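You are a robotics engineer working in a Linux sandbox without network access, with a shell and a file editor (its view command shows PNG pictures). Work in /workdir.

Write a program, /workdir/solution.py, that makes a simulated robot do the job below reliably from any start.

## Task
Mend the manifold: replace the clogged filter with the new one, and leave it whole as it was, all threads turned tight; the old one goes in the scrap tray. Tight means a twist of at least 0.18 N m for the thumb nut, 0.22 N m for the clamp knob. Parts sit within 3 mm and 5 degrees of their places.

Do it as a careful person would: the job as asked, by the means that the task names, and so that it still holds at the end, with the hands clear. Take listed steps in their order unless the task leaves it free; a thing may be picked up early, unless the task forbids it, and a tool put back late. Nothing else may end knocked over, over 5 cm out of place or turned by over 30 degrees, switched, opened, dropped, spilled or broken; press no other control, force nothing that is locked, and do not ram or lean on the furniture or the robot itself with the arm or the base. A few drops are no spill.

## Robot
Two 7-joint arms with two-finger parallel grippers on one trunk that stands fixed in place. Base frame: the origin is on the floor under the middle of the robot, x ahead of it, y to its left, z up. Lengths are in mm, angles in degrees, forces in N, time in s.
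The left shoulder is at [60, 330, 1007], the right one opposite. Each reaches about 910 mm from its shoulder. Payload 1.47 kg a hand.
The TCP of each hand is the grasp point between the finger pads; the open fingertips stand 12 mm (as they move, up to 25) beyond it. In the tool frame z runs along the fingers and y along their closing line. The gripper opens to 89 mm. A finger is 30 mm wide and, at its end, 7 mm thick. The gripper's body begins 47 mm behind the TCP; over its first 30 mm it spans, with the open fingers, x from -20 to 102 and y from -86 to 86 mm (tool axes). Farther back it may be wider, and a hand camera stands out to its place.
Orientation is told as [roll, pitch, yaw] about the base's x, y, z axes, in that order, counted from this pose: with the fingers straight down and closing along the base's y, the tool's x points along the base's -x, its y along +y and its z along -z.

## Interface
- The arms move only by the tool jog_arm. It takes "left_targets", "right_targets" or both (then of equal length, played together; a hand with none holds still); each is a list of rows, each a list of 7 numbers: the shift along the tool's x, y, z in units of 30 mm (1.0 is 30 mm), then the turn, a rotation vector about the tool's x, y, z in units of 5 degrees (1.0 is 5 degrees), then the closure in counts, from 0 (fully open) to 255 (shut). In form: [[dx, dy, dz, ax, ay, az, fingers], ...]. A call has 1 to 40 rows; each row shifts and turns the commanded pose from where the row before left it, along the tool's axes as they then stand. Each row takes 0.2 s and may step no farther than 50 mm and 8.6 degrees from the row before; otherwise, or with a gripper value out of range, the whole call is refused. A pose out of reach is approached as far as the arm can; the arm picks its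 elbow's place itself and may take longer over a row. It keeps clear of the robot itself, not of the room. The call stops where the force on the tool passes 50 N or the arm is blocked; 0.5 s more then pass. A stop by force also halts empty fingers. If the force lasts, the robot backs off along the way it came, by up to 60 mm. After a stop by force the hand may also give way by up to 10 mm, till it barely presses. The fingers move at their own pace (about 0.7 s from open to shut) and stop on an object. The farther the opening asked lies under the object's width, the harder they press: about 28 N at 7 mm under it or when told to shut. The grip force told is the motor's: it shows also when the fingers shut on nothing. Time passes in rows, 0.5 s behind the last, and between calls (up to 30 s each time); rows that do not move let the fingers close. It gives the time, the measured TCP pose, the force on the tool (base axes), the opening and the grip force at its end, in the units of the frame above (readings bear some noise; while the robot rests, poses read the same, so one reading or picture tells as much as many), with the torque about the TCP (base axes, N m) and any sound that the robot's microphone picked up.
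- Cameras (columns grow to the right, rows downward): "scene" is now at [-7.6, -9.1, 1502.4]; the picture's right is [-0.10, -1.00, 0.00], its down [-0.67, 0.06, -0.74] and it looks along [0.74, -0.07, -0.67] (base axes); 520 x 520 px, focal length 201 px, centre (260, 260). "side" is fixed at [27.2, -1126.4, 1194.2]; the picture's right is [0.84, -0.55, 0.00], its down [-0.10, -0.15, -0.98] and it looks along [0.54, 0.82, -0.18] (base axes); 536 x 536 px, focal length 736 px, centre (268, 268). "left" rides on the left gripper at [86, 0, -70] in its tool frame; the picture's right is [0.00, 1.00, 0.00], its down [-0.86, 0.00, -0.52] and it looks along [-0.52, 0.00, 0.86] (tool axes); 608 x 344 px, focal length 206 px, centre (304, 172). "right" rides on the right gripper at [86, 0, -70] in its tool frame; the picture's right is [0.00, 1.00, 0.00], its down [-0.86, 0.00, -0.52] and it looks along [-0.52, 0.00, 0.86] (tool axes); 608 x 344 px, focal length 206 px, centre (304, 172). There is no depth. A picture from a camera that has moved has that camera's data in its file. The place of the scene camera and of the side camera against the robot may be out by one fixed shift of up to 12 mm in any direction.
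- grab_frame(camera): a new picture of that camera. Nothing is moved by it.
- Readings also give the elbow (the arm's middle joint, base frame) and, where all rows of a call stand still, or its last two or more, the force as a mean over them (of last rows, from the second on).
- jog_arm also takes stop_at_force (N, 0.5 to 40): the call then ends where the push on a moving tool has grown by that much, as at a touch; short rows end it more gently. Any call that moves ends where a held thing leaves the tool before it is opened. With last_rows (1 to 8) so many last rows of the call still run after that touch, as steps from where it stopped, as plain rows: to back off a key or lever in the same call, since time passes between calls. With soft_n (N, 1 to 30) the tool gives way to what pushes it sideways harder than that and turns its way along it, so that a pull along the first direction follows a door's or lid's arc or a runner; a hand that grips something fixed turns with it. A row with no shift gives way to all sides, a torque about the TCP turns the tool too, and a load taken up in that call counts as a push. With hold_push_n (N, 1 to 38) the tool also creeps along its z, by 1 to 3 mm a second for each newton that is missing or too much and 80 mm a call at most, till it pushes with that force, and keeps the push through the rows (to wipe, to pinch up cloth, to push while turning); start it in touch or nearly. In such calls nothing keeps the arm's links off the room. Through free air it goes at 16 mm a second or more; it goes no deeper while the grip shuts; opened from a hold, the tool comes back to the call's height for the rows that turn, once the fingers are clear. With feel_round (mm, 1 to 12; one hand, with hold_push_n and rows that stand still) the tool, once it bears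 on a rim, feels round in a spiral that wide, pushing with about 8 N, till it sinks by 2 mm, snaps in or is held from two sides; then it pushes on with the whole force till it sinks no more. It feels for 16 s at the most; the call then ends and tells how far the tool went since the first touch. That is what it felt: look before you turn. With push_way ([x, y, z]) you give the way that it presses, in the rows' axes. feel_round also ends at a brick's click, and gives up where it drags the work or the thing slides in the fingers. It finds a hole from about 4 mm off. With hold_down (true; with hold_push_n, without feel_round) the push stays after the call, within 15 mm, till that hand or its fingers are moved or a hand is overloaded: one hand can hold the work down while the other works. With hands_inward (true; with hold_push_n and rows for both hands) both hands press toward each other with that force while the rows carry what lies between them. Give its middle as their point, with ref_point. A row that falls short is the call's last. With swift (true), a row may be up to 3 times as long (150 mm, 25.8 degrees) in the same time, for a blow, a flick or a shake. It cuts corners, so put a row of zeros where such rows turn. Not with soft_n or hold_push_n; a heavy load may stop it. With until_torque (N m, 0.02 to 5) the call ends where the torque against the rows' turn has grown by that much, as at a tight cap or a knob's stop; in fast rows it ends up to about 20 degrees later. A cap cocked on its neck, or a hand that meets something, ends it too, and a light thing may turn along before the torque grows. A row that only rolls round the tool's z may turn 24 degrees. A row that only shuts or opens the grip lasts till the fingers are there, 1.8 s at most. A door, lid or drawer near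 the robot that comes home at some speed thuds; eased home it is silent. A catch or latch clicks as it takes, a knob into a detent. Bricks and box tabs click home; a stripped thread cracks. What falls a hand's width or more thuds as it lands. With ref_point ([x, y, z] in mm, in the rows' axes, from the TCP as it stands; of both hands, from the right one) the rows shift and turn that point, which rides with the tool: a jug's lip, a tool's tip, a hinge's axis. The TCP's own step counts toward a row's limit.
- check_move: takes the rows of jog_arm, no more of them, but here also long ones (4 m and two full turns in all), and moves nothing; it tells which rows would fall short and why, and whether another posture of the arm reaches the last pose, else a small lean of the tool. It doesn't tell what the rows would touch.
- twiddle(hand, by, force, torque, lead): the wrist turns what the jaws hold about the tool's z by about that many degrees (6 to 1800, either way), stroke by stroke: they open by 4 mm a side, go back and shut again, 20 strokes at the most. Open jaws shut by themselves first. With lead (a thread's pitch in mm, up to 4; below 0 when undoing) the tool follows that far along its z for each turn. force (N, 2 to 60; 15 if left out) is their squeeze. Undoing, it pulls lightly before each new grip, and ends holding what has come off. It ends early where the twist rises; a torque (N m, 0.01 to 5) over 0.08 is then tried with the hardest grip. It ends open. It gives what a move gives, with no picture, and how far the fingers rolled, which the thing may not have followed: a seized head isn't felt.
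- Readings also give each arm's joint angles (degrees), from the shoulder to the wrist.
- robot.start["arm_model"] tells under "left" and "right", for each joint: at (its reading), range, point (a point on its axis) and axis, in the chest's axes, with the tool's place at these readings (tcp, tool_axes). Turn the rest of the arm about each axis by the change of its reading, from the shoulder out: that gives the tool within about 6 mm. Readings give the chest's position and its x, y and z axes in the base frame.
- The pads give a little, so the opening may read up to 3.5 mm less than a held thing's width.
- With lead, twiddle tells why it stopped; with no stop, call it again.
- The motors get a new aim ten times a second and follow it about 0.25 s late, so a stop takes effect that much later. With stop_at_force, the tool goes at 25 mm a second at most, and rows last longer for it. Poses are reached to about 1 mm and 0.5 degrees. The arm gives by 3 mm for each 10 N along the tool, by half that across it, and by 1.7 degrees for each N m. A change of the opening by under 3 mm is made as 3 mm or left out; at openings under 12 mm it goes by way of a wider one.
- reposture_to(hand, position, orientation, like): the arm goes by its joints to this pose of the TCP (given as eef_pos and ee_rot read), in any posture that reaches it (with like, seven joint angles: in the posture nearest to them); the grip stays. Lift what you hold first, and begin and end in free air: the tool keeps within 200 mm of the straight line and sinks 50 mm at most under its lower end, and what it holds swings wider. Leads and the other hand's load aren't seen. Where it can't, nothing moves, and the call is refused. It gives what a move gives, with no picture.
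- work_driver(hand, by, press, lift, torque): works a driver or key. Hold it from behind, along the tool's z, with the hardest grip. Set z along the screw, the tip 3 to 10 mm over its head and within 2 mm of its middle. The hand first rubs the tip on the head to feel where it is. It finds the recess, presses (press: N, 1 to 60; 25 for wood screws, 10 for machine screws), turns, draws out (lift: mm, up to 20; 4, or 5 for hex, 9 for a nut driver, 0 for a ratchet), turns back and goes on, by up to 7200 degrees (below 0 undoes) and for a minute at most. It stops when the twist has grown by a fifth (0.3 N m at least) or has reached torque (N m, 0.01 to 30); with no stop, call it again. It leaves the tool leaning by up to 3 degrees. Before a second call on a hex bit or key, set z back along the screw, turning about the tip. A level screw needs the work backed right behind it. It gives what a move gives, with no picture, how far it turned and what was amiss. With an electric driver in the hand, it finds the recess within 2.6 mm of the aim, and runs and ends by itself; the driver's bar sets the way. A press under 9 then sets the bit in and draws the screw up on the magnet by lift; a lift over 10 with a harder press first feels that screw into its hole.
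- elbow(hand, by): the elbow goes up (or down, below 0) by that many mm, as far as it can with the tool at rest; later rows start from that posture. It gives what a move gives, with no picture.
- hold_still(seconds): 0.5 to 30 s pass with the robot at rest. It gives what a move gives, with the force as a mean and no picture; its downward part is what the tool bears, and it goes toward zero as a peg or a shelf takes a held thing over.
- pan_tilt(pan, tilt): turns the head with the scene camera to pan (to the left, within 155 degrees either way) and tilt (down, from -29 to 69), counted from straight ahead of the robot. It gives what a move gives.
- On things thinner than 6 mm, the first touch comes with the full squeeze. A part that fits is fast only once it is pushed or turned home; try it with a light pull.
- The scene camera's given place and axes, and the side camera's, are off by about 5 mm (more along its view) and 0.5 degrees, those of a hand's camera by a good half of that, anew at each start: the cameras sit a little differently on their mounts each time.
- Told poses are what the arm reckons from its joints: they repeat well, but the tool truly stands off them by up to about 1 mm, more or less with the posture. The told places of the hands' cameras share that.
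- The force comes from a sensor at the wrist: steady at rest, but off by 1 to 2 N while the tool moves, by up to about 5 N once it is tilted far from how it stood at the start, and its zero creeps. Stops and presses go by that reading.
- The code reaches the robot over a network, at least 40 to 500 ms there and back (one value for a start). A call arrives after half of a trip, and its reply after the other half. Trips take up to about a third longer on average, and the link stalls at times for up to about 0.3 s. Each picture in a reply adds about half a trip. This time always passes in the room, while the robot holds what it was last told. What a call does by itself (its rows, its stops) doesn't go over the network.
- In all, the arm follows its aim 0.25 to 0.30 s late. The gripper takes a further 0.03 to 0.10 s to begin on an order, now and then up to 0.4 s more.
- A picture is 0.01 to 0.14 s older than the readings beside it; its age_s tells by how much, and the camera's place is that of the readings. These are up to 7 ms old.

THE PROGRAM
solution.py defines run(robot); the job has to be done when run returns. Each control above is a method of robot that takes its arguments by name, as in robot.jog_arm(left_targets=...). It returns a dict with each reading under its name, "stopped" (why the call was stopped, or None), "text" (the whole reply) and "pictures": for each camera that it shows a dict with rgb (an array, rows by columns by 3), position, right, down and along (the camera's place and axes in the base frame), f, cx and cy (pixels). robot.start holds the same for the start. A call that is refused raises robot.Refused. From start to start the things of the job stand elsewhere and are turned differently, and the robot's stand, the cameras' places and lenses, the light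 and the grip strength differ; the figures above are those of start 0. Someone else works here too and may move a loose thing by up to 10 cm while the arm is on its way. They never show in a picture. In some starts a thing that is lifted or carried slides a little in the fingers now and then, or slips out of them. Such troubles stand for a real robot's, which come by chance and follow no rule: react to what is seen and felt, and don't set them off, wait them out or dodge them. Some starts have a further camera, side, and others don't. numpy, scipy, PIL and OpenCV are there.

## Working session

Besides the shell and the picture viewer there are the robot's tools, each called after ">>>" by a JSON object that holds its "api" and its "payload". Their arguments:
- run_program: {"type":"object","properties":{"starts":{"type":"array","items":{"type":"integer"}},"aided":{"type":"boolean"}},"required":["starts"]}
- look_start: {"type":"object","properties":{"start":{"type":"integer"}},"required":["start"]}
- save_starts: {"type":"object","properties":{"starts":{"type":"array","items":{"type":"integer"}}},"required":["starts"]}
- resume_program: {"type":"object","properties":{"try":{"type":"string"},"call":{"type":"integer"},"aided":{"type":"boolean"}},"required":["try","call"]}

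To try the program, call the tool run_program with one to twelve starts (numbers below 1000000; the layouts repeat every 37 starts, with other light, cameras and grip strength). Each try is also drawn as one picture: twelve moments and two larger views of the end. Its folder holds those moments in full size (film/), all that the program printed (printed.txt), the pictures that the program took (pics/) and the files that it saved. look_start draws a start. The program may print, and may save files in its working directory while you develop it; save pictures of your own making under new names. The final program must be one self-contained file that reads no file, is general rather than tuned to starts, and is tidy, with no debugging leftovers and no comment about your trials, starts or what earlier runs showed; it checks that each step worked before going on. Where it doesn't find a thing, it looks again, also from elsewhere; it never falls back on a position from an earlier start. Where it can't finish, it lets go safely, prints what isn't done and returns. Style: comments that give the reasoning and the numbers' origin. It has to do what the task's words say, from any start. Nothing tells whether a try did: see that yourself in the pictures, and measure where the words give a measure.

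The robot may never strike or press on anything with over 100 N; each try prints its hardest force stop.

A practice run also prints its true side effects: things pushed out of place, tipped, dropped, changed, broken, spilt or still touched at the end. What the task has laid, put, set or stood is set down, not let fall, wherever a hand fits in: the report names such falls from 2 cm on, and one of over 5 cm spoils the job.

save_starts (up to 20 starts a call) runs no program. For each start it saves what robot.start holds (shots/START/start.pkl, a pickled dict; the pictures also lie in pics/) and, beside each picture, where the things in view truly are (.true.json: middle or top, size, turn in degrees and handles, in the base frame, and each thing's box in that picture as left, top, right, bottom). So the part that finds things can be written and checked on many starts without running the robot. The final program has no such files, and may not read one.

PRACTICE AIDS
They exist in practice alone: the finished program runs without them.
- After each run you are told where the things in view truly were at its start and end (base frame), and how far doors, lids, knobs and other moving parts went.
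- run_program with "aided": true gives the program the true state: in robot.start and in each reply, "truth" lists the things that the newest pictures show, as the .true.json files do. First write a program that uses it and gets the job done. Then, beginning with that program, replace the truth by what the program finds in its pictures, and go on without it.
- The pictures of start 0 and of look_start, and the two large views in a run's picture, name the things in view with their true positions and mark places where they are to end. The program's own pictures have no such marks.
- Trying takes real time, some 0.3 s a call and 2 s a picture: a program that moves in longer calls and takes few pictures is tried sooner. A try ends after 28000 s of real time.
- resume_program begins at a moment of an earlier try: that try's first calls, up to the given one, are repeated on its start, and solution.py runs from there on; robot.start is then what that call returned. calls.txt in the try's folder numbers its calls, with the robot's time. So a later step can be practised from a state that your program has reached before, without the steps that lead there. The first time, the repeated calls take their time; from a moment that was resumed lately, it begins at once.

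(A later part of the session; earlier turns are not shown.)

View /workdir/dev/m.png

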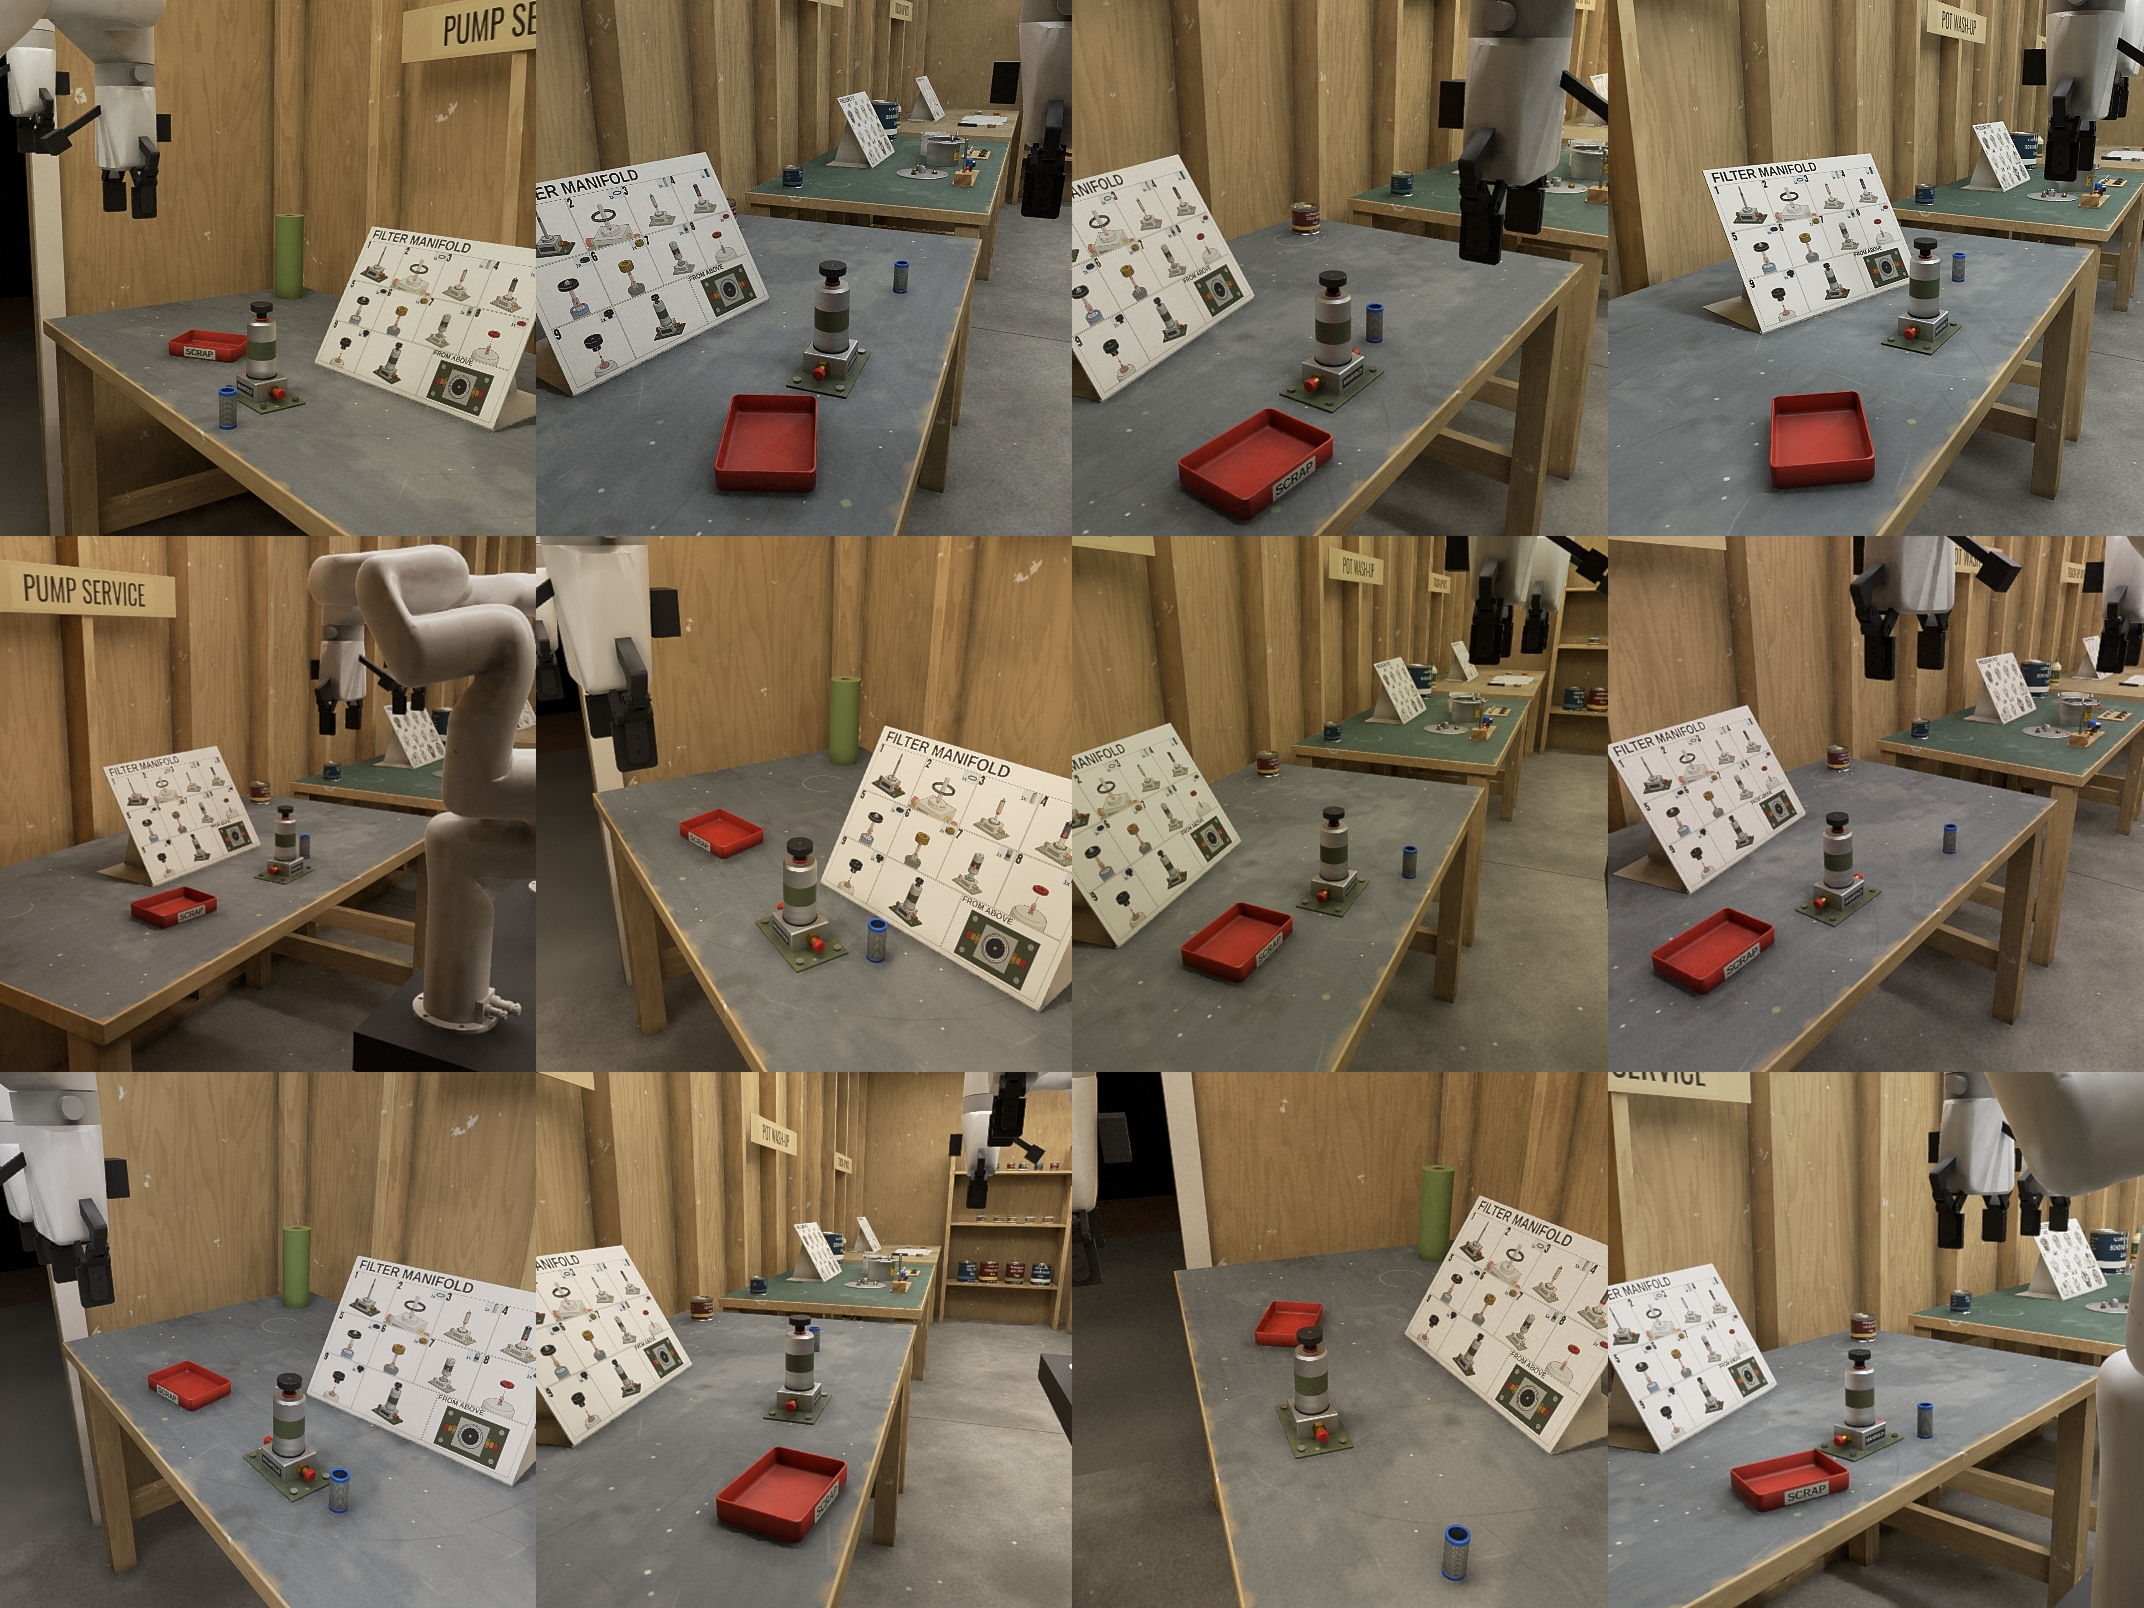

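View /workdir/dev/c.png

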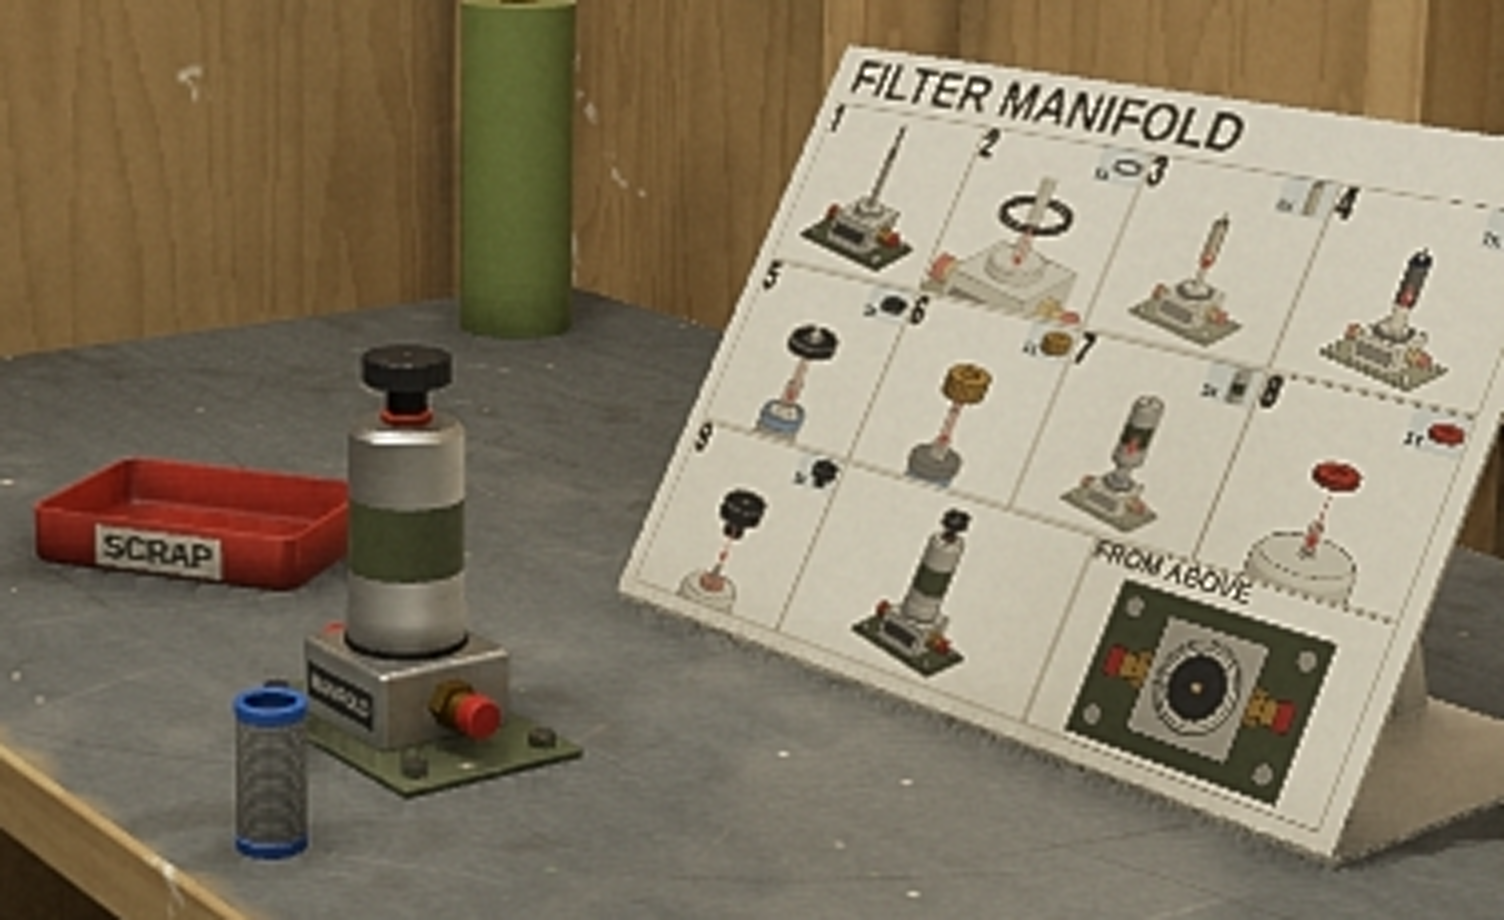

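```bash
cd /workdir; cat > dev/lib0.py <<'E'
import numpy as np, cv2, pickle, json
from scipy.spatial.transform import Rotation as Rot
R0=np.diag([-1.,1.,-1.])
def rpy(r,p,y): return Rot.from_euler('xyz',[r,p,y],degrees=True).as_matrix()@R0
class Arm:
    def __init__(s,robot,name,st):
        s.r=robot; s.n=name; s.st=st; s.g=0
    @property
    def p(s): return np.array(s.st['last'][s.n+'_eef_pos'],float)
    @property
    def R(s): return rpy(*s.st['last'][s.n+'_ee_rot'])
    def get(s,k): return s.st['last'][s.n+'_'+k]
    def rows(s,p,R,step=40,ang=8,p0=None,R0_=None):
        p0=s.p if p0 is None else p0; Ra=s.R if R0_ is None else R0_
        rv=Rot.from_matrix(Ra.T@R).as_rotvec(degrees=True)
        d=np.array(p,float)-p0
        n=int(max(1,np.ceil(np.linalg.norm(d)/step),np.ceil(np.linalg.norm(rv)/ang)))
        dR=Rot.from_rotvec(rv/n,degrees=True).as_matrix()
        out=[]
        for i in range(n):
            out.append(list(Ra.T@d/n/30)+list(rv/n/5)+[s.g]); Ra=Ra@dR
        return [[float(x) for x in r] for r in out]
    def jog(s,rows,**k):
        for i in range(0,len(rows),40):
            r=s.r.jog_arm(**{s.n+'_targets':rows[i:i+40]},**k); s.st['last']=r
            if r['stopped']: print('STOP',r['stopped']); break
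        return r
    def go(s,p,R=None,step=40,ang=8,**k):
        R=s.R if R is None else R
        r=s.jog(s.rows(p,R,step,ang),**k)
        s.show('go %s'%np.round(p,1))
        return r
    def show(s,tag=''):
        print(f"[{s.st['last']['time_s']}]",s.n,tag,'->',s.get('eef_pos'),s.get('ee_rot'),'F',s.get('ft_force'),'M',s.get('moment'),'op',s.get('opening'),s.get('finger_force'),'J',s.get('joint angles'))
    def grip(s,g):
        s.g=g; r=s.jog([[0,0,0,0,0,0,g]]); s.show('grip %s'%g); return r
    def tw(s,**k):
        r=s.r.twiddle(hand=s.n,**k); s.st['last']=r; s.show('tw %s'%k); print('   ',extra(r)); return r
def extra(r):
    return ' | '.join(l for l in r['text'].split('\n') if not l.startswith(('left_','right_','chest','head','time_s')))
def snap(robot,cam,name,st):
    r=robot.grab_frame(camera=cam); p=r['pictures'][cam]
    pickle.dump({'pic':p,'read':{k:v for k,v in r.items() if k!='pictures'}},open(name+'.pkl','wb'))
    cv2.imwrite(name+'.png',p['rgb'][...,::-1])
    return r
def truth(r):
    for t in r.get('truth',[]): print('    T',t)
E
cat > dev/e1.py <<'E'
def run(robot):
    st={'last':robot.start}
    print(robot.start.keys()); print(robot.start.get('truth'))
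    R=Arm(robot,'right',st); L=Arm(robot,'left',st)
    r=L.go([400,330,1100],rpy(0,0,0)); print(r['text'], r.keys(), r['pictures'].keys())
    R.go([690,-100,1050],rpy(0,0,0))
    r=snap(robot,'right','a0',st); print(r['text'],r.keys())
    R.go([690,-100,960],rpy(0,0,0)); snap(robot,'right','a1',st)
    R.go([690,-100,930],rpy(0,0,0)); snap(robot,'right','a2',st)
    R.go([690,-100,930],rpy(0,0,90)); snap(robot,'right','a3',st)
    R.go([690,-100,930],rpy(0,0,0))
    R.go([690,-100,930],rpy(0,0,-90)); snap(robot,'right','a4',st)
    R.go([690,-100,1000],rpy(0,0,0))
    R.go([850,-100,960],rpy(0,-15,0)); snap(robot,'right','a5',st)
    R.go([850,-200,960],rpy(0,-15,0)); snap(robot,'right','a6',st)
    R.go([690,-200,1000],rpy(0,0,0))
    for g in (50,100,150,200,230,255,0):
        R.grip(g); snap(robot,'right','g%d'%g,st)
E
cat dev/lib0.py dev/e1.py > solution.py
```

```text
(no output)
```

>>> {"api": "run_program", "payload": {"starts": [0], "aided": true}}

```text
start 0: the program ran to its end; ended at 34 s after 32 calls; force stops 0; side effects: none; picture: runs/003_start0/film.png
truly, at the start (base frame, mm): bowl seal middle [690.0, -100.0, 782.0], turned -90.0 degrees; new filter middle [576.0, -181.0, 770.0], turned -146.0 degrees; filter bowl middle [690.0, -100.0, 831.0], turned -90.0 degrees; fiber washer middle [690.0, -100.0, 880.0], turned -90.0 degrees; clamp knob middle [690.0, -100.0, 894.0], turned -90.0 degrees; scrap top [745.0, 180.0, 744.0], turned -55.0 degrees
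truly, at the end (base frame, mm): bowl seal middle [690.0, -100.0, 782.0], turned -90.0 degrees; new filter middle [576.0, -181.0, 770.0], turned -146.0 degrees; filter bowl middle [690.0, -100.0, 831.0], turned -90.0 degrees; fiber washer middle [690.0, -100.0, 880.0], turned -90.0 degrees; clamp knob middle [690.0, -100.0, 894.0], turned -90.0 degrees; scrap top [745.0, 180.0, 744.0], turned -55.0 degrees; leaflet middle [988.0, -203.0, 873.0], turned -86.0 degrees
 -0.2] F [0.2, 0.3, 0.1] M [-0.03, 0.04, 0.0] op 88.8 0.1 J [41.2, 51.6, -42.7, 56.2, 32.6, 82.4, -173.3]
[11.6] right go [ 690 -100  930] -> [690.2, -100.1, 930.1] [-0.2, 0.2, 39.4] F [0.1, 0.1, 0.4] M [0.0, 0.02, -0.01] op 88.8 0.0 J [-10.7, 73.1, 91.6, 53.4, -77.3, 101.4, -175.2]
[13.5] right go [ 690 -100  930] -> [689.9, -99.9, 929.9] [0.1, 0.1, -0.2] F [0.1, 0.1, 0.0] M [0.0, 0.03, 0.0] op 88.8 0.1 J [-11.0, 72.5, 90.3, 53.7, -75.7, 100.5, -135.7]
[16.6] right go [ 690 -100  930] -> [690.2, -100.2, 929.7] [-0.1, 0.1, -89.7] F [0.0, 0.1, 0.0] M [0.0, 0.0, 0.0] op 88.8 0.0 J [-10.9, 69.9, 85.1, 53.8, -70.7, 98.0, -46.9]
[19.9] right go [ 690 -100 1000] -> [689.2, -99.8, 1000.6] [-0.2, -0.2, 0.2] F [0.2, 0.3, -0.1] M [-0.05, 0.01, 0.0] op 88.8 0.1 J [-1.2, 65.5, 85.6, 37.1, -71.7, 106.7, -142.6]
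[21.0] right go [ 850 -100  960] -> [709.1, -99.6, 995.6] [0.0, -2.2, 0.2] F [0.3, 0.1, 0.0] M [-0.01, 0.04, 0.0] op 88.8 0.0 J [12.0, 67.2, 75.2, 16.2, -70.5, 105.9, -152.1]
[22.6] right go [ 850 -200  960] -> [725.7, -114.4, 989.5] [0.3, -3.9, -0.3] F [0.2, 0.1, 0.2] M [-0.01, 0.02, 0.0] op 88.8 0.0 J [6.8, 66.7, 73.9, 22.5, -68.1, 102.0, -150.9]
[24.1] right go [ 690 -200 1000] -> [689.5, -199.4, 999.4] [0.1, -0.4, 0.1] F [0.2, 0.0, 0.2] M [-0.02, 0.05, 0.01] op 88.8 0.1 J [-22.5, 60.2, 83.0, 57.2, -61.3, 100.1, -144.7]
[25.2] right grip 50 -> [689.4, -199.9, 999.1] [0.1, -0.3, 0.0] F [0.0, -0.2, 0.2] M [0.03, 0.01, -0.01] op 72.0 0.0 J [-22.5, 60.2, 83.0, 57.1, -61.2, 100.1, -144.6]
[26.5] right grip 100 -> [689.4, -200.0, 999.1] [0.1, -0.3, 0.0] F [0.0, 0.2, 0.2] M [-0.02, 0.0, 0.0] op 54.0 0.1 J [-22.5, 60.2, 83.0, 57.1, -61.2, 100.1, -144.6]
[27.9] right grip 150 -> [689.4, -200.0, 999.1] [0.1, -0.3, 0.0] F [0.1, 0.3, 0.2] M [-0.04, 0.03, 0.0] op 36.8 0.1 J [-22.5, 60.2, 83.0, 57.1, -61.2, 100.1, -144.6]
[29.1] right grip 200 -> [689.4, -200.0, 999.1] [0.1, -0.3, 0.0] F [-0.2, 0.1, -0.1] M [-0.01, -0.02, 0.0] op 18.9 0.1 J [-22.5, 60.2, 83.0, 57.1, -61.2, 100.1, -144.6]
[30.5] right grip 230 -> [689.4, -200.0, 999.0] [0.1, -0.3, 0.0] F [-0.1, 0.1, 0.1] M [0.0, -0.01, 0.0] op 8.1 0.1 J [-22.5, 60.2, 83.0, 57.1, -61.2, 100.1, -144.6]
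[31.8] right grip 255 -> [689.4, -200.0, 999.0] [0.1, -0.3, 0.0] F [0.4, 0.2, -0.2] M [-0.01, 0.07, 0.0] op 0.0 22.9 J [-22.5, 60.2, 83.0, 57.1, -61.2, 100.1, -144.6]
[33.5] right grip 0 -> [689.4, -200.0, 999.1] [0.1, -0.3, 0.0] F [0.1, 0.0, 0.2] M [0.0, 0.02, 0.0] op 88.8 0.0 J [-22.5, 60.2, 83.0, 57.1, -61.2, 100.1, -144.6]
```

```bash
cd /workdir; ls -R runs/003_start0; cat runs/003_start0/printed.txt | cut -c1-400 | head -70; cat runs/003_start0/calls.txt | cut -c1-200 | head
```

```text
runs/003_start0:
a0.pkl
a0.png
a1.pkl
a1.png
a2.pkl
a2.png
a3.pkl
a3.png
a4.pkl
a4.png
a5.pkl
a5.png
a6.pkl
a6.png
calls.txt
film
film.png
g0.pkl
g0.png
g100.pkl
g100.png
g150.pkl
g150.png
g200.pkl
g200.png
g230.pkl
g230.png
g255.pkl
g255.png
g50.pkl
g50.png
pics
printed.txt
solution.py

runs/003_start0/film:
00_0s.png
01_6s.png
02_6s.png
03_12s.png
04_17s.png
05_17s.png
06_23s.png
07_23s.png
08_28s.png
09_33s.png
10_33s.png
11_34s.png

runs/003_start0/pics:
000_left.json
000_left.png
000_right.json
000_right.png
000_scene.json
000_scene.png
000_side.json
000_side.png
003_right.json
003_right.png
006_right.json
006_right.png
008_right.json
008_right.png
011_right.json
011_right.png
015_right.json
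015_right.png
018_right.json
018_right.png
021_right.json
021_right.png
024_right.json
024_right.png
026_right.json
026_right.png
029_right.json
029_right.png
031_right.json
031_right.png
033_right.json
033_right.png
035_right.json
035_right.png
038_right.json
038_right.png
dict_keys(['stopped', 'text', 'time_s', 'left_eef_pos', 'left_ee_rot', 'left_ft_force', 'left_moment', 'left_opening', 'left_finger_force', 'left_joint angles', 'left_elbow', 'right_eef_pos', 'right_ee_rot', 'right_ft_force', 'right_moment', 'right_opening', 'right_finger_force', 'right_joint angles', 'right_elbow', 'chest position', 'chest axes', 'head pan, tilt', 'truth', 'pictures', 'arm_model'
[{'name': 'bowl seal', 'centre': [690.0, -100.0, 782.0], 'size': [54.0, 54.0, 4.0], 'yaw': -90.0, 'tilt': 0, 'foot_top_z': [780.0, 784.0]}, {'name': 'new filter', 'centre': [576.0, -181.0, 770.0], 'size': [28.0, 28.0, 60.0], 'yaw': -146.0, 'tilt': 0, 'foot_top_z': [740.0, 800.0]}, {'name': 'filter bowl', 'centre': [690.0, -100.0, 831.0], 'size': [51.0, 51.0, 94.0], 'yaw': -90.0, 'tilt': 0, 'foot_t
[2.1] left go [ 400  330 1100] -> [399.7, 329.9, 1099.2] [-0.1, 0.0, 0.0] F [0.0, 0.3, -0.1] M [-0.05, 0.0, 0.0] op 88.8 0.1 J [38.6, -31.1, -27.8, 120.0, -13.9, 88.1, -165.3]
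time_s: 2.1
left_eef_pos: [399.7, 329.9, 1099.2]
left_ee_rot: [-0.1, 0.0, 0.0]
left_ft_force: [0.0, 0.3, -0.1]
left_moment: [-0.05, 0.0, 0.0]
left_opening: 88.8
left_finger_force: 0.1
left_joint angles: [38.6, -31.1, -27.8, 120.0, -13.9, 88.1, -165.3]
left_elbow: [-12.0, 419.0, 1282.0]
right_eef_pos: [406.6, -221.2, 1097.3]
right_ee_rot: [-0.1, -0.1, -0.1]
right_ft_force: [0.2, -0.2, 0.3]
right_moment: [0.04, 0.02, 0.01]
right_opening: 88.8
right_finger_force: 0.1
right_joint angles: [78.7, -34.6, -43.4, 116.1, -23.1, 90.4, -139.4]
right_elbow: [68.9, -470.1, 1270.0]
left joints allow a turn about the tool's z of: [70.0, -360.0]
chest position: [0.1, 0.1, 1006.8]
chest axes: [[1.0, 0.0001, 0.0], [-0.0001, 1.0, 0.0], [0.0, 0.0, 1.0]]
head pan, tilt: [-5.5, 42.3] dict_keys(['stopped', 'text', 'time_s', 'left_eef_pos', 'left_ee_rot', 'left_ft_force', 'left_moment', 'left_opening', 'left_finger_force', 'left_joint angles', 'left_elbow', 'right_eef_pos', 'right_ee_rot', 'right_ft_force', 'right_moment', 'right_opening', 'right_finger_force', 'right_joint angles', 'right_elbow', "left joints allow a turn about the tool's z of", 'ch
[4.8] right go [ 690 -100 1050] -> [675.9, -107.0, 1051.6] [0.0, -0.2, 0.1] F [0.4, 0.3, 0.1] M [-0.04, 0.06, -0.02] op 88.8 0.0 J [25.9, 57.8, -41.1, 17.2, 35.9, 108.5, -166.1]
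taken dict_keys(['stopped', 'text', 'taken', 'truth', 'pictures'])
[6.5] right go [ 690 -100  960] -> [689.5, -100.0, 960.4] [0.1, 0.1, -0.2] F [0.3, -0.2, 0.0] M [0.03, 0.04, 0.02] op 88.8 0.1 J [39.8, 51.4, -43.4, 51.2, 32.7, 87.1, -172.5]
[8.4] right go [ 690 -100  930] -> [690.8, -100.0, 931.2] [0.2, 0.0, -0.2] F [0.2, 0.3, 0.1] M [-0.03, 0.04, 0.0] op 88.8 0.1 J [41.2, 51.6, -42.7, 56.2, 32.6, 82.4, -173.3]
[11.6] right go [ 690 -100  930] -> [690.2, -100.1, 930.1] [-0.2, 0.2, 39.4] F [0.1, 0.1, 0.4] M [0.0, 0.02, -0.01] op 88.8 0.0 J [-10.7, 73.1, 91.6, 53.4, -77.3, 101.4, -175.2]
[13.5] right go [ 690 -100  930] -> [689.9, -99.9, 929.9] [0.1, 0.1, -0.2] F [0.1, 0.1, 0.0] M [0.0, 0.03, 0.0] op 88.8 0.1 J [-11.0, 72.5, 90.3, 53.7, -75.7, 100.5, -135.7]
[16.6] right go [ 690 -100  930] -> [690.2, -100.2, 929.7] [-0.1, 0.1, -89.7] F [0.0, 0.1, 0.0] M [0.0, 0.0, 0.0] op 88.8 0.0 J [-10.9, 69.9, 85.1, 53.8, -70.7, 98.0, -46.9]
[19.9] right go [ 690 -100 1000] -> [689.2, -99.8, 1000.6] [-0.2, -0.2, 0.2] F [0.2, 0.3, -0.1] M [-0.05, 0.01, 0.0] op 88.8 0.1 J [-1.2, 65.5, 85.6, 37.1, -71.7, 106.7, -142.6]
[21.0] right go [ 850 -100  960] -> [709.1, -99.6, 995.6] [0.0, -2.2, 0.2] F [0.3, 0.1, 0.0] M [-0.01, 0.04, 0.0] op 88.8 0.0 J [12.0, 67.2, 75.2, 16.2, -70.5, 105.9, -152.1]
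[22.6] right go [ 850 -200  960] -> [725.7, -114.4, 989.5] [0.3, -3.9, -0.3] F [0.2, 0.1, 0.2] M [-0.01, 0.02, 0.0] op 88.8 0.0 J [6.8, 66.7, 73.9, 22.5, -68.1, 102.0, -150.9]
[24.1] right go [ 690 -200 1000] -> [689.5, -199.4, 999.4] [0.1, -0.4, 0.1] F [0.2, 0.0, 0.2] M [-0.02, 0.05, 0.01] op 88.8 0.1 J [-22.5, 60.2, 83.0, 57.2, -61.3, 100.1, -144.7]
[25.2] right grip 50 -> [689.4, -199.9, 999.1] [0.1, -0.3, 0.0] F [0.0, -0.2, 0.2] M [0.03, 0.01, -0.01] op 72.0 0.0 J [-22.5, 60.2, 83.0, 57.1, -61.2, 100.1, -144.6]
[26.5] right grip 100 -> [689.4, -200.0, 999.1] [0.1, -0.3, 0.0] F [0.0, 0.2, 0.2] M [-0.02, 0.0, 0.0] op 54.0 0.1 J [-22.5, 60.2, 83.0, 57.1, -61.2, 100.1, -144.6]
[27.9] right grip 150 -> [689.4, -200.0, 999.1] [0.1, -0.3, 0.0] F [0.1, 0.3, 0.2] M [-0.04, 0.03, 0.0] op 36.8 0.1 J [-22.5, 60.2, 83.0, 57.1, -61.2, 100.1, -144.6]
[29.1] right grip 200 -> [689.4, -200.0, 999.1] [0.1, -0.3, 0.0] F [-0.2, 0.1, -0.1] M [-0.01, -0.02, 0.0] op 18.9 0.1 J [-22.5, 60.2, 83.0, 57.1, -61.2, 100.1, -144.6]
[30.5] right grip 230 -> [689.4, -200.0, 999.0] [0.1, -0.3, 0.0] F [-0.1, 0.1, 0.1] M [0.0, -0.01, 0.0] op 8.1 0.1 J [-22.5, 60.2, 83.0, 57.1, -61.2, 100.1, -144.6]
[31.8] right grip 255 -> [689.4, -200.0, 999.0] [0.1, -0.3, 0.0] F [0.4, 0.2, -0.2] M [-0.01, 0.07, 0.0] op 0.0 22.9 J [-22.5, 60.2, 83.0, 57.1, -61.2, 100.1, -144.6]
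[33.5] right grip 0 -> [689.4, -200.0, 999.1] [0.1, -0.3, 0.0] F [0.1, 0.0, 0.2] M [0.0, 0.02, 0.0] op 88.8 0.0 J [-22.5, 60.2, 83.0, 57.1, -61.2, 100.1, -144.6]
1 2.1 s jog_arm
2 4.8 s jog_arm
3 4.9 s grab_frame
4 6.5 s jog_arm
5 6.6 s grab_frame
6 8.4 s jog_arm
7 8.5 s grab_frame
8 11.6 s jog_arm
9 11.7 s grab_frame
10 13.5 s jog_arm
```

View /workdir/runs/003_start0/film.png

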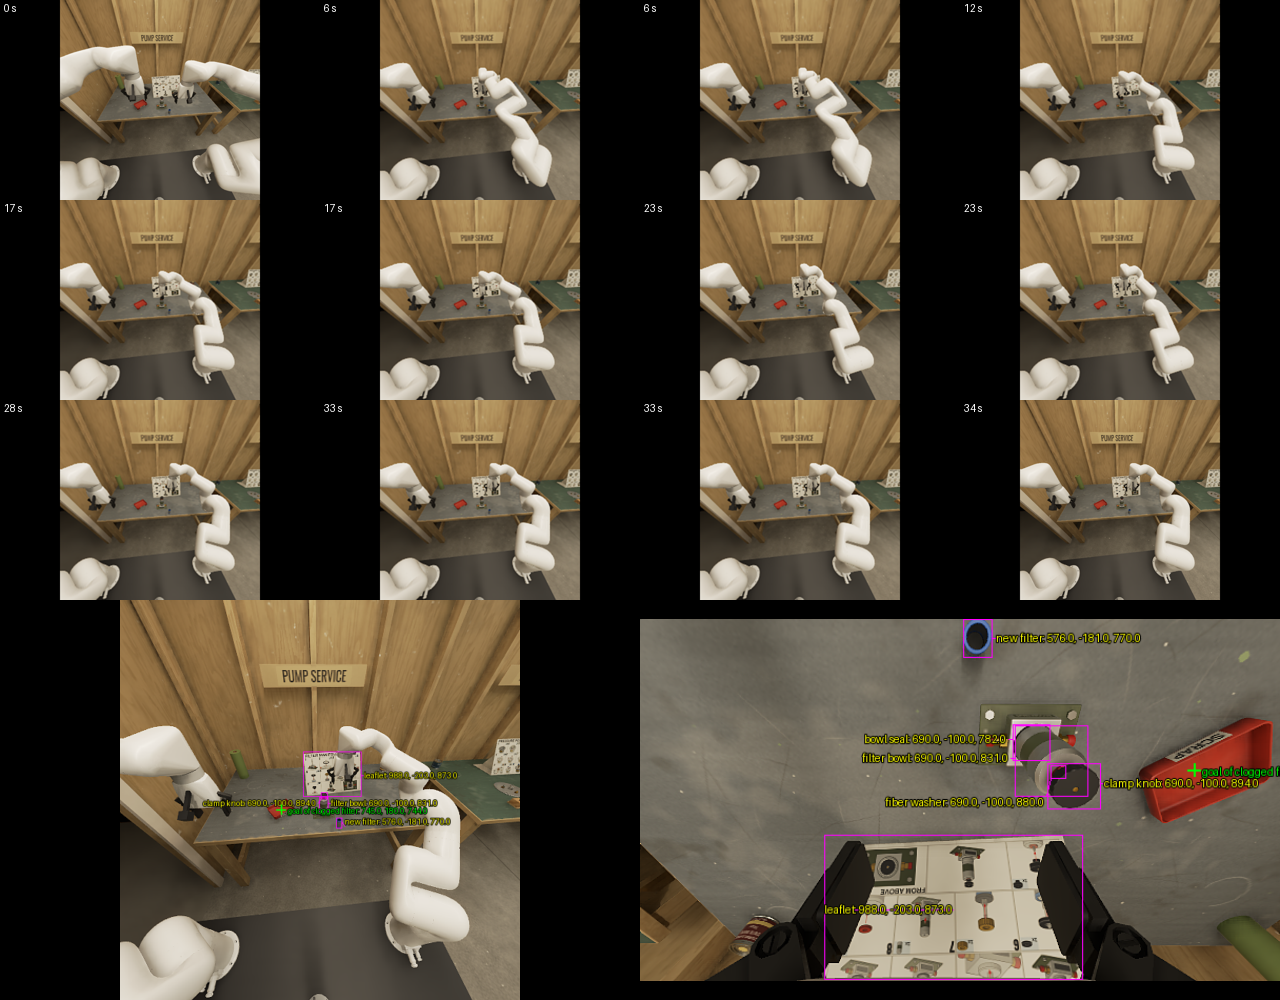

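```bash
cd /workdir; cat > dev/sheet.py <<'E'
import cv2,numpy as np,sys
# usage: sheet.py cols scale [crop x0,y0,x1,y1|-] files...
cols=int(sys.argv[1]); sc=float(sys.argv[2]); crop=sys.argv[3]; fs=sys.argv[4:]
ims=[]
for f in fs:
    im=cv2.imread(f)
    if crop!='-':
        x0,y0,x1,y1=map(int,crop.split(',')); im=im[y0:y1,x0:x1]
    im=cv2.resize(im,None,fx=sc,fy=sc,interpolation=cv2.INTER_CUBIC)
    cv2.putText(im,'/'.join(f.split('/')[-2:])[-34:],(3,14),0,0.45,(0,255,255),1)
    ims.append(im)
H=max(i.shape[0] for i in ims); W=max(i.shape[1] for i in ims)
ims=[cv2.copyMakeBorder(i,0,H-i.shape[0],0,W-i.shape[1],0) for i in ims]
while len(ims)%cols: ims.append(np.zeros_like(ims[0]))
cv2.imwrite('/workdir/dev/m.png',np.vstack([np.hstack(ims[i:i+cols]) for i in range(0,len(ims),cols)]))
E
cd runs/003_start0; python3 ../../dev/sheet.py 2 1.5 - a1.png a2.png a4.png a6.png g150.png g255.png; grep -n "joints allow" printed.txt | cut -c1-200
```

```text
21:left joints allow a turn about the tool's z of: [70.0, -360.0]
24:head pan, tilt: [-5.5, 42.3] dict_keys(['stopped', 'text', 'time_s', 'left_eef_pos', 'left_ee_rot', 'left_ft_force', 'left_moment', 'left_opening', 'left_finger_force', 'left_joint angles', 'left_e
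```

View /workdir/dev/m.png

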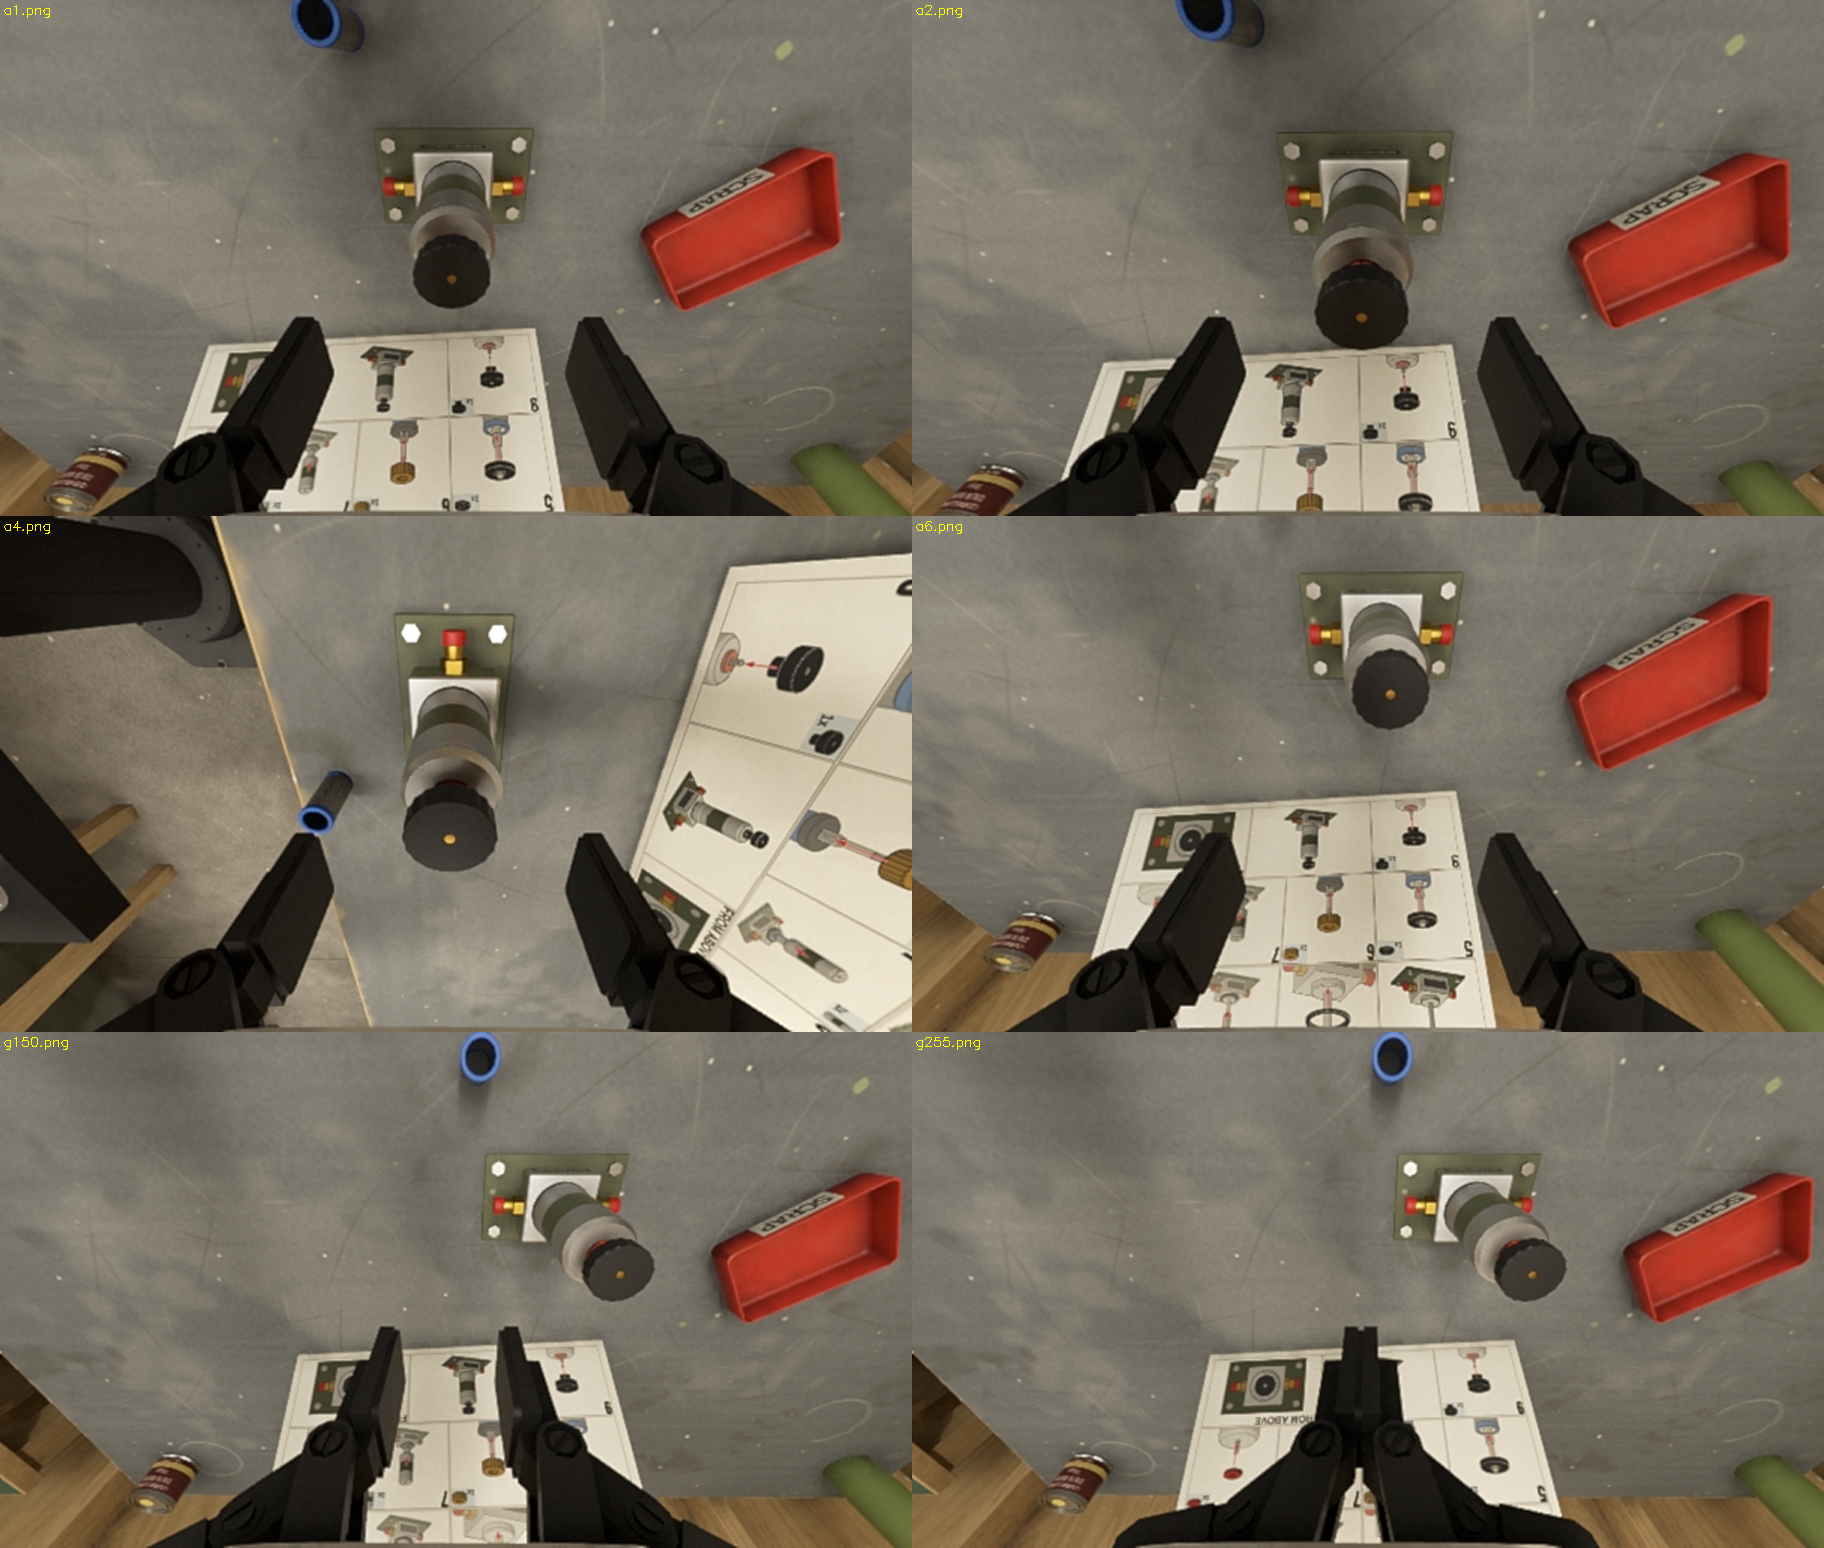

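```bash
cd /workdir; cat >> dev/lib0.py <<'E'
def cnt(w): return float(np.clip((89.8-w)/0.3545,0,255))
def tru(robot,cam='side',names=None):
    r=robot.grab_frame(camera=cam)
    for t in r.get('truth',[]):
        if names is None or any(n in t['name'] for n in names): print('    T',t['name'],t.get('centre',t.get('top')),t['size'],t['yaw'],t.get('tilt'),t.get('foot_top_z'))
E
cat > dev/e1.py <<'E'
def run(robot):
    st={'last':robot.start}
    R=Arm(robot,'right',st); L=Arm(robot,'left',st)
    r=L.go([400,330,1100],rpy(0,0,0))
    R.go([600,-150,1000],rpy(0,0,-60))
    R.g=cnt(60)
    R.go([690,-100,960],rpy(0,0,-60)); snap(robot,'right','a1',st)
    R.go([690,-100,915],step=10); R.go([690,-100,915],rpy(0,0,-60));snap(robot,'right','a2',st)
    for i in range(3):
        r=R.tw(by=-720,lead=-1.25,force=30,torque=1.0); print(r['text'])
        snap(robot,'right','b%d'%i,st); tru(robot)
        if R.get('opening')<40: break
E
cat dev/lib0.py dev/e1.py > solution.py
```

```text
(no output)
```

>>> {"api": "run_program", "payload": {"starts": [0], "aided": true}}

```text
start 0: the program ran to its end; ended at 206 s after 16 calls; force stops 0; side effects: none; picture: runs/004_start0/film.png
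truly, at the start (base frame, mm): bowl seal middle [690.0, -100.0, 782.0], turned -90.0 degrees; new filter middle [576.0, -181.0, 770.0], turned -146.0 degrees; filter bowl middle [690.0, -100.0, 831.0], turned -90.0 degrees; fiber washer middle [690.0, -100.0, 880.0], turned -90.0 degrees; clamp knob middle [690.0, -100.0, 894.0], turned -90.0 degrees; scrap top [745.0, 180.0, 744.0], turned -55.0 degrees
truly, at the end (base frame, mm): bowl seal middle [690.0, -100.0, 782.0], turned -90.0 degrees; new filter middle [576.0, -181.0, 770.0], turned -146.0 degrees; filter bowl middle [690.0, -100.0, 831.0], turned -90.0 degrees; fiber washer middle [690.0, -100.0, 880.0], turned -90.0 degrees; clamp knob middle [690.0, -100.0, 900.0], turned -91.0 degrees; scrap top [745.0, 180.0, 744.0], turned -55.0 degrees; leaflet middle [988.0, -203.0, 873.0], turned -86.0 degrees; scrap tray middle [745.0, 180.0, 755.0], turned -55.0 degrees
sition: [0.1, 0.1, 1006.8]
chest axes: [[1.0, 0.0, 0.0], [0.0, 1.0, 0.0], [0.0, 0.0, 1.0]]
head pan, tilt: [-5.5, 42.3]
fingers rolled: -720.0
strokes: 5
    T bowl seal [690.0, -100.0, 782.0] [54.0, 54.0, 4.0] -90.0 0 [780.0, 784.0]
    T new filter [576.0, -181.0, 770.0] [28.0, 28.0, 60.0] -146.0 0 [740.0, 800.0]
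    T filter bowl [690.0, -100.0, 831.0] [51.0, 51.0, 94.0] -90.0 0 [784.0, 878.0]
    T fiber washer [690.0, -100.0, 880.0] [22.0, 22.0, 4.0] -90.0 0 [878.0, 882.0]
    T clamp knob [690.0, -100.0, 898.0] [38.0, 38.0, 25.0] -91.0 0 [886.0, 911.0]
    T scrap [745.0, 180.0, 744.0] [144.0, 104.0] -55.0 None None
    T leaflet [988.0, -203.0, 873.0] [420.0, 193.0, 265.0] -86.0 0 [740.0, 1005.0]
    T scrap tray [745.0, 180.0, 755.0] [150.0, 110.0, 30.0] -55.0 0 [740.0, 770.0]
[205.1] right tw {'by': -720, 'lead': -1.25, 'force': 30, 'torque': 1.0} -> [689.5, -99.0, 924.2] [0.7, -0.8, -58.9] F [0.3, -0.1, 0.0] M [0.03, 0.04, 0.02] op 55.2 0.0 J [9.8, 44.9, 18.7, 61.0, -14.2, 75.3, -94.3]
    fingers rolled: -720.0 | strokes: 5
time_s: 205.1
left_eef_pos: [399.9, 329.9, 1099.7]
left_ee_rot: [0.0, -0.1, 0.0]
left_ft_force: [0.1, 0.4, -0.2]
left_mean force: [0.05, 0.37, -0.15]
left_moment: [-0.05, 0.01, 0.0]
left_opening: 88.8
left_finger_force: 0.1
left_joint angles: [38.5, -31.1, -27.7, 119.9, -13.9, 88.2, -165.3]
left_elbow: [-12.0, 419.0, 1282.0]
right_eef_pos: [689.5, -99.0, 924.2]
right_ee_rot: [0.7, -0.8, -58.9]
right_ft_force: [0.3, -0.1, 0.0]
right_mean force: [0.17, 0.08, 0.09]
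right_moment: [0.03, 0.04, 0.02]
right_opening: 55.2
right_finger_force: 0.0
right_joint angles: [9.8, 44.9, 18.7, 61.0, -14.2, 75.3, -94.3]
right_elbow: [296.0, -272.0, 1180.0]
chest position: [0.1, 0.1, 1006.8]
chest axes: [[1.0, 0.0, 0.0], [0.0, 1.0, 0.0], [0.0, 0.0, 1.0]]
head pan, tilt: [-5.5, 42.3]
fingers rolled: -720.0
strokes: 5
    T bowl seal [690.0, -100.0, 782.0] [54.0, 54.0, 4.0] -90.0 0 [780.0, 784.0]
    T new filter [576.0, -181.0, 770.0] [28.0, 28.0, 60.0] -146.0 0 [740.0, 800.0]
    T filter bowl [690.0, -100.0, 831.0] [51.0, 51.0, 94.0] -90.0 0 [784.0, 878.0]
    T fiber washer [690.0, -100.0, 880.0] [22.0, 22.0, 4.0] -90.0 0 [878.0, 882.0]
    T clamp knob [690.0, -100.0, 900.0] [38.0, 38.0, 25.0] -91.0 0 [888.0, 913.0]
    T scrap [745.0, 180.0, 744.0] [144.0, 104.0] -55.0 None None
    T leaflet [988.0, -203.0, 873.0] [420.0, 193.0, 265.0] -86.0 0 [740.0, 1005.0]
    T scrap tray [745.0, 180.0, 755.0] [150.0, 110.0, 30.0] -55.0 0 [740.0, 770.0]
```

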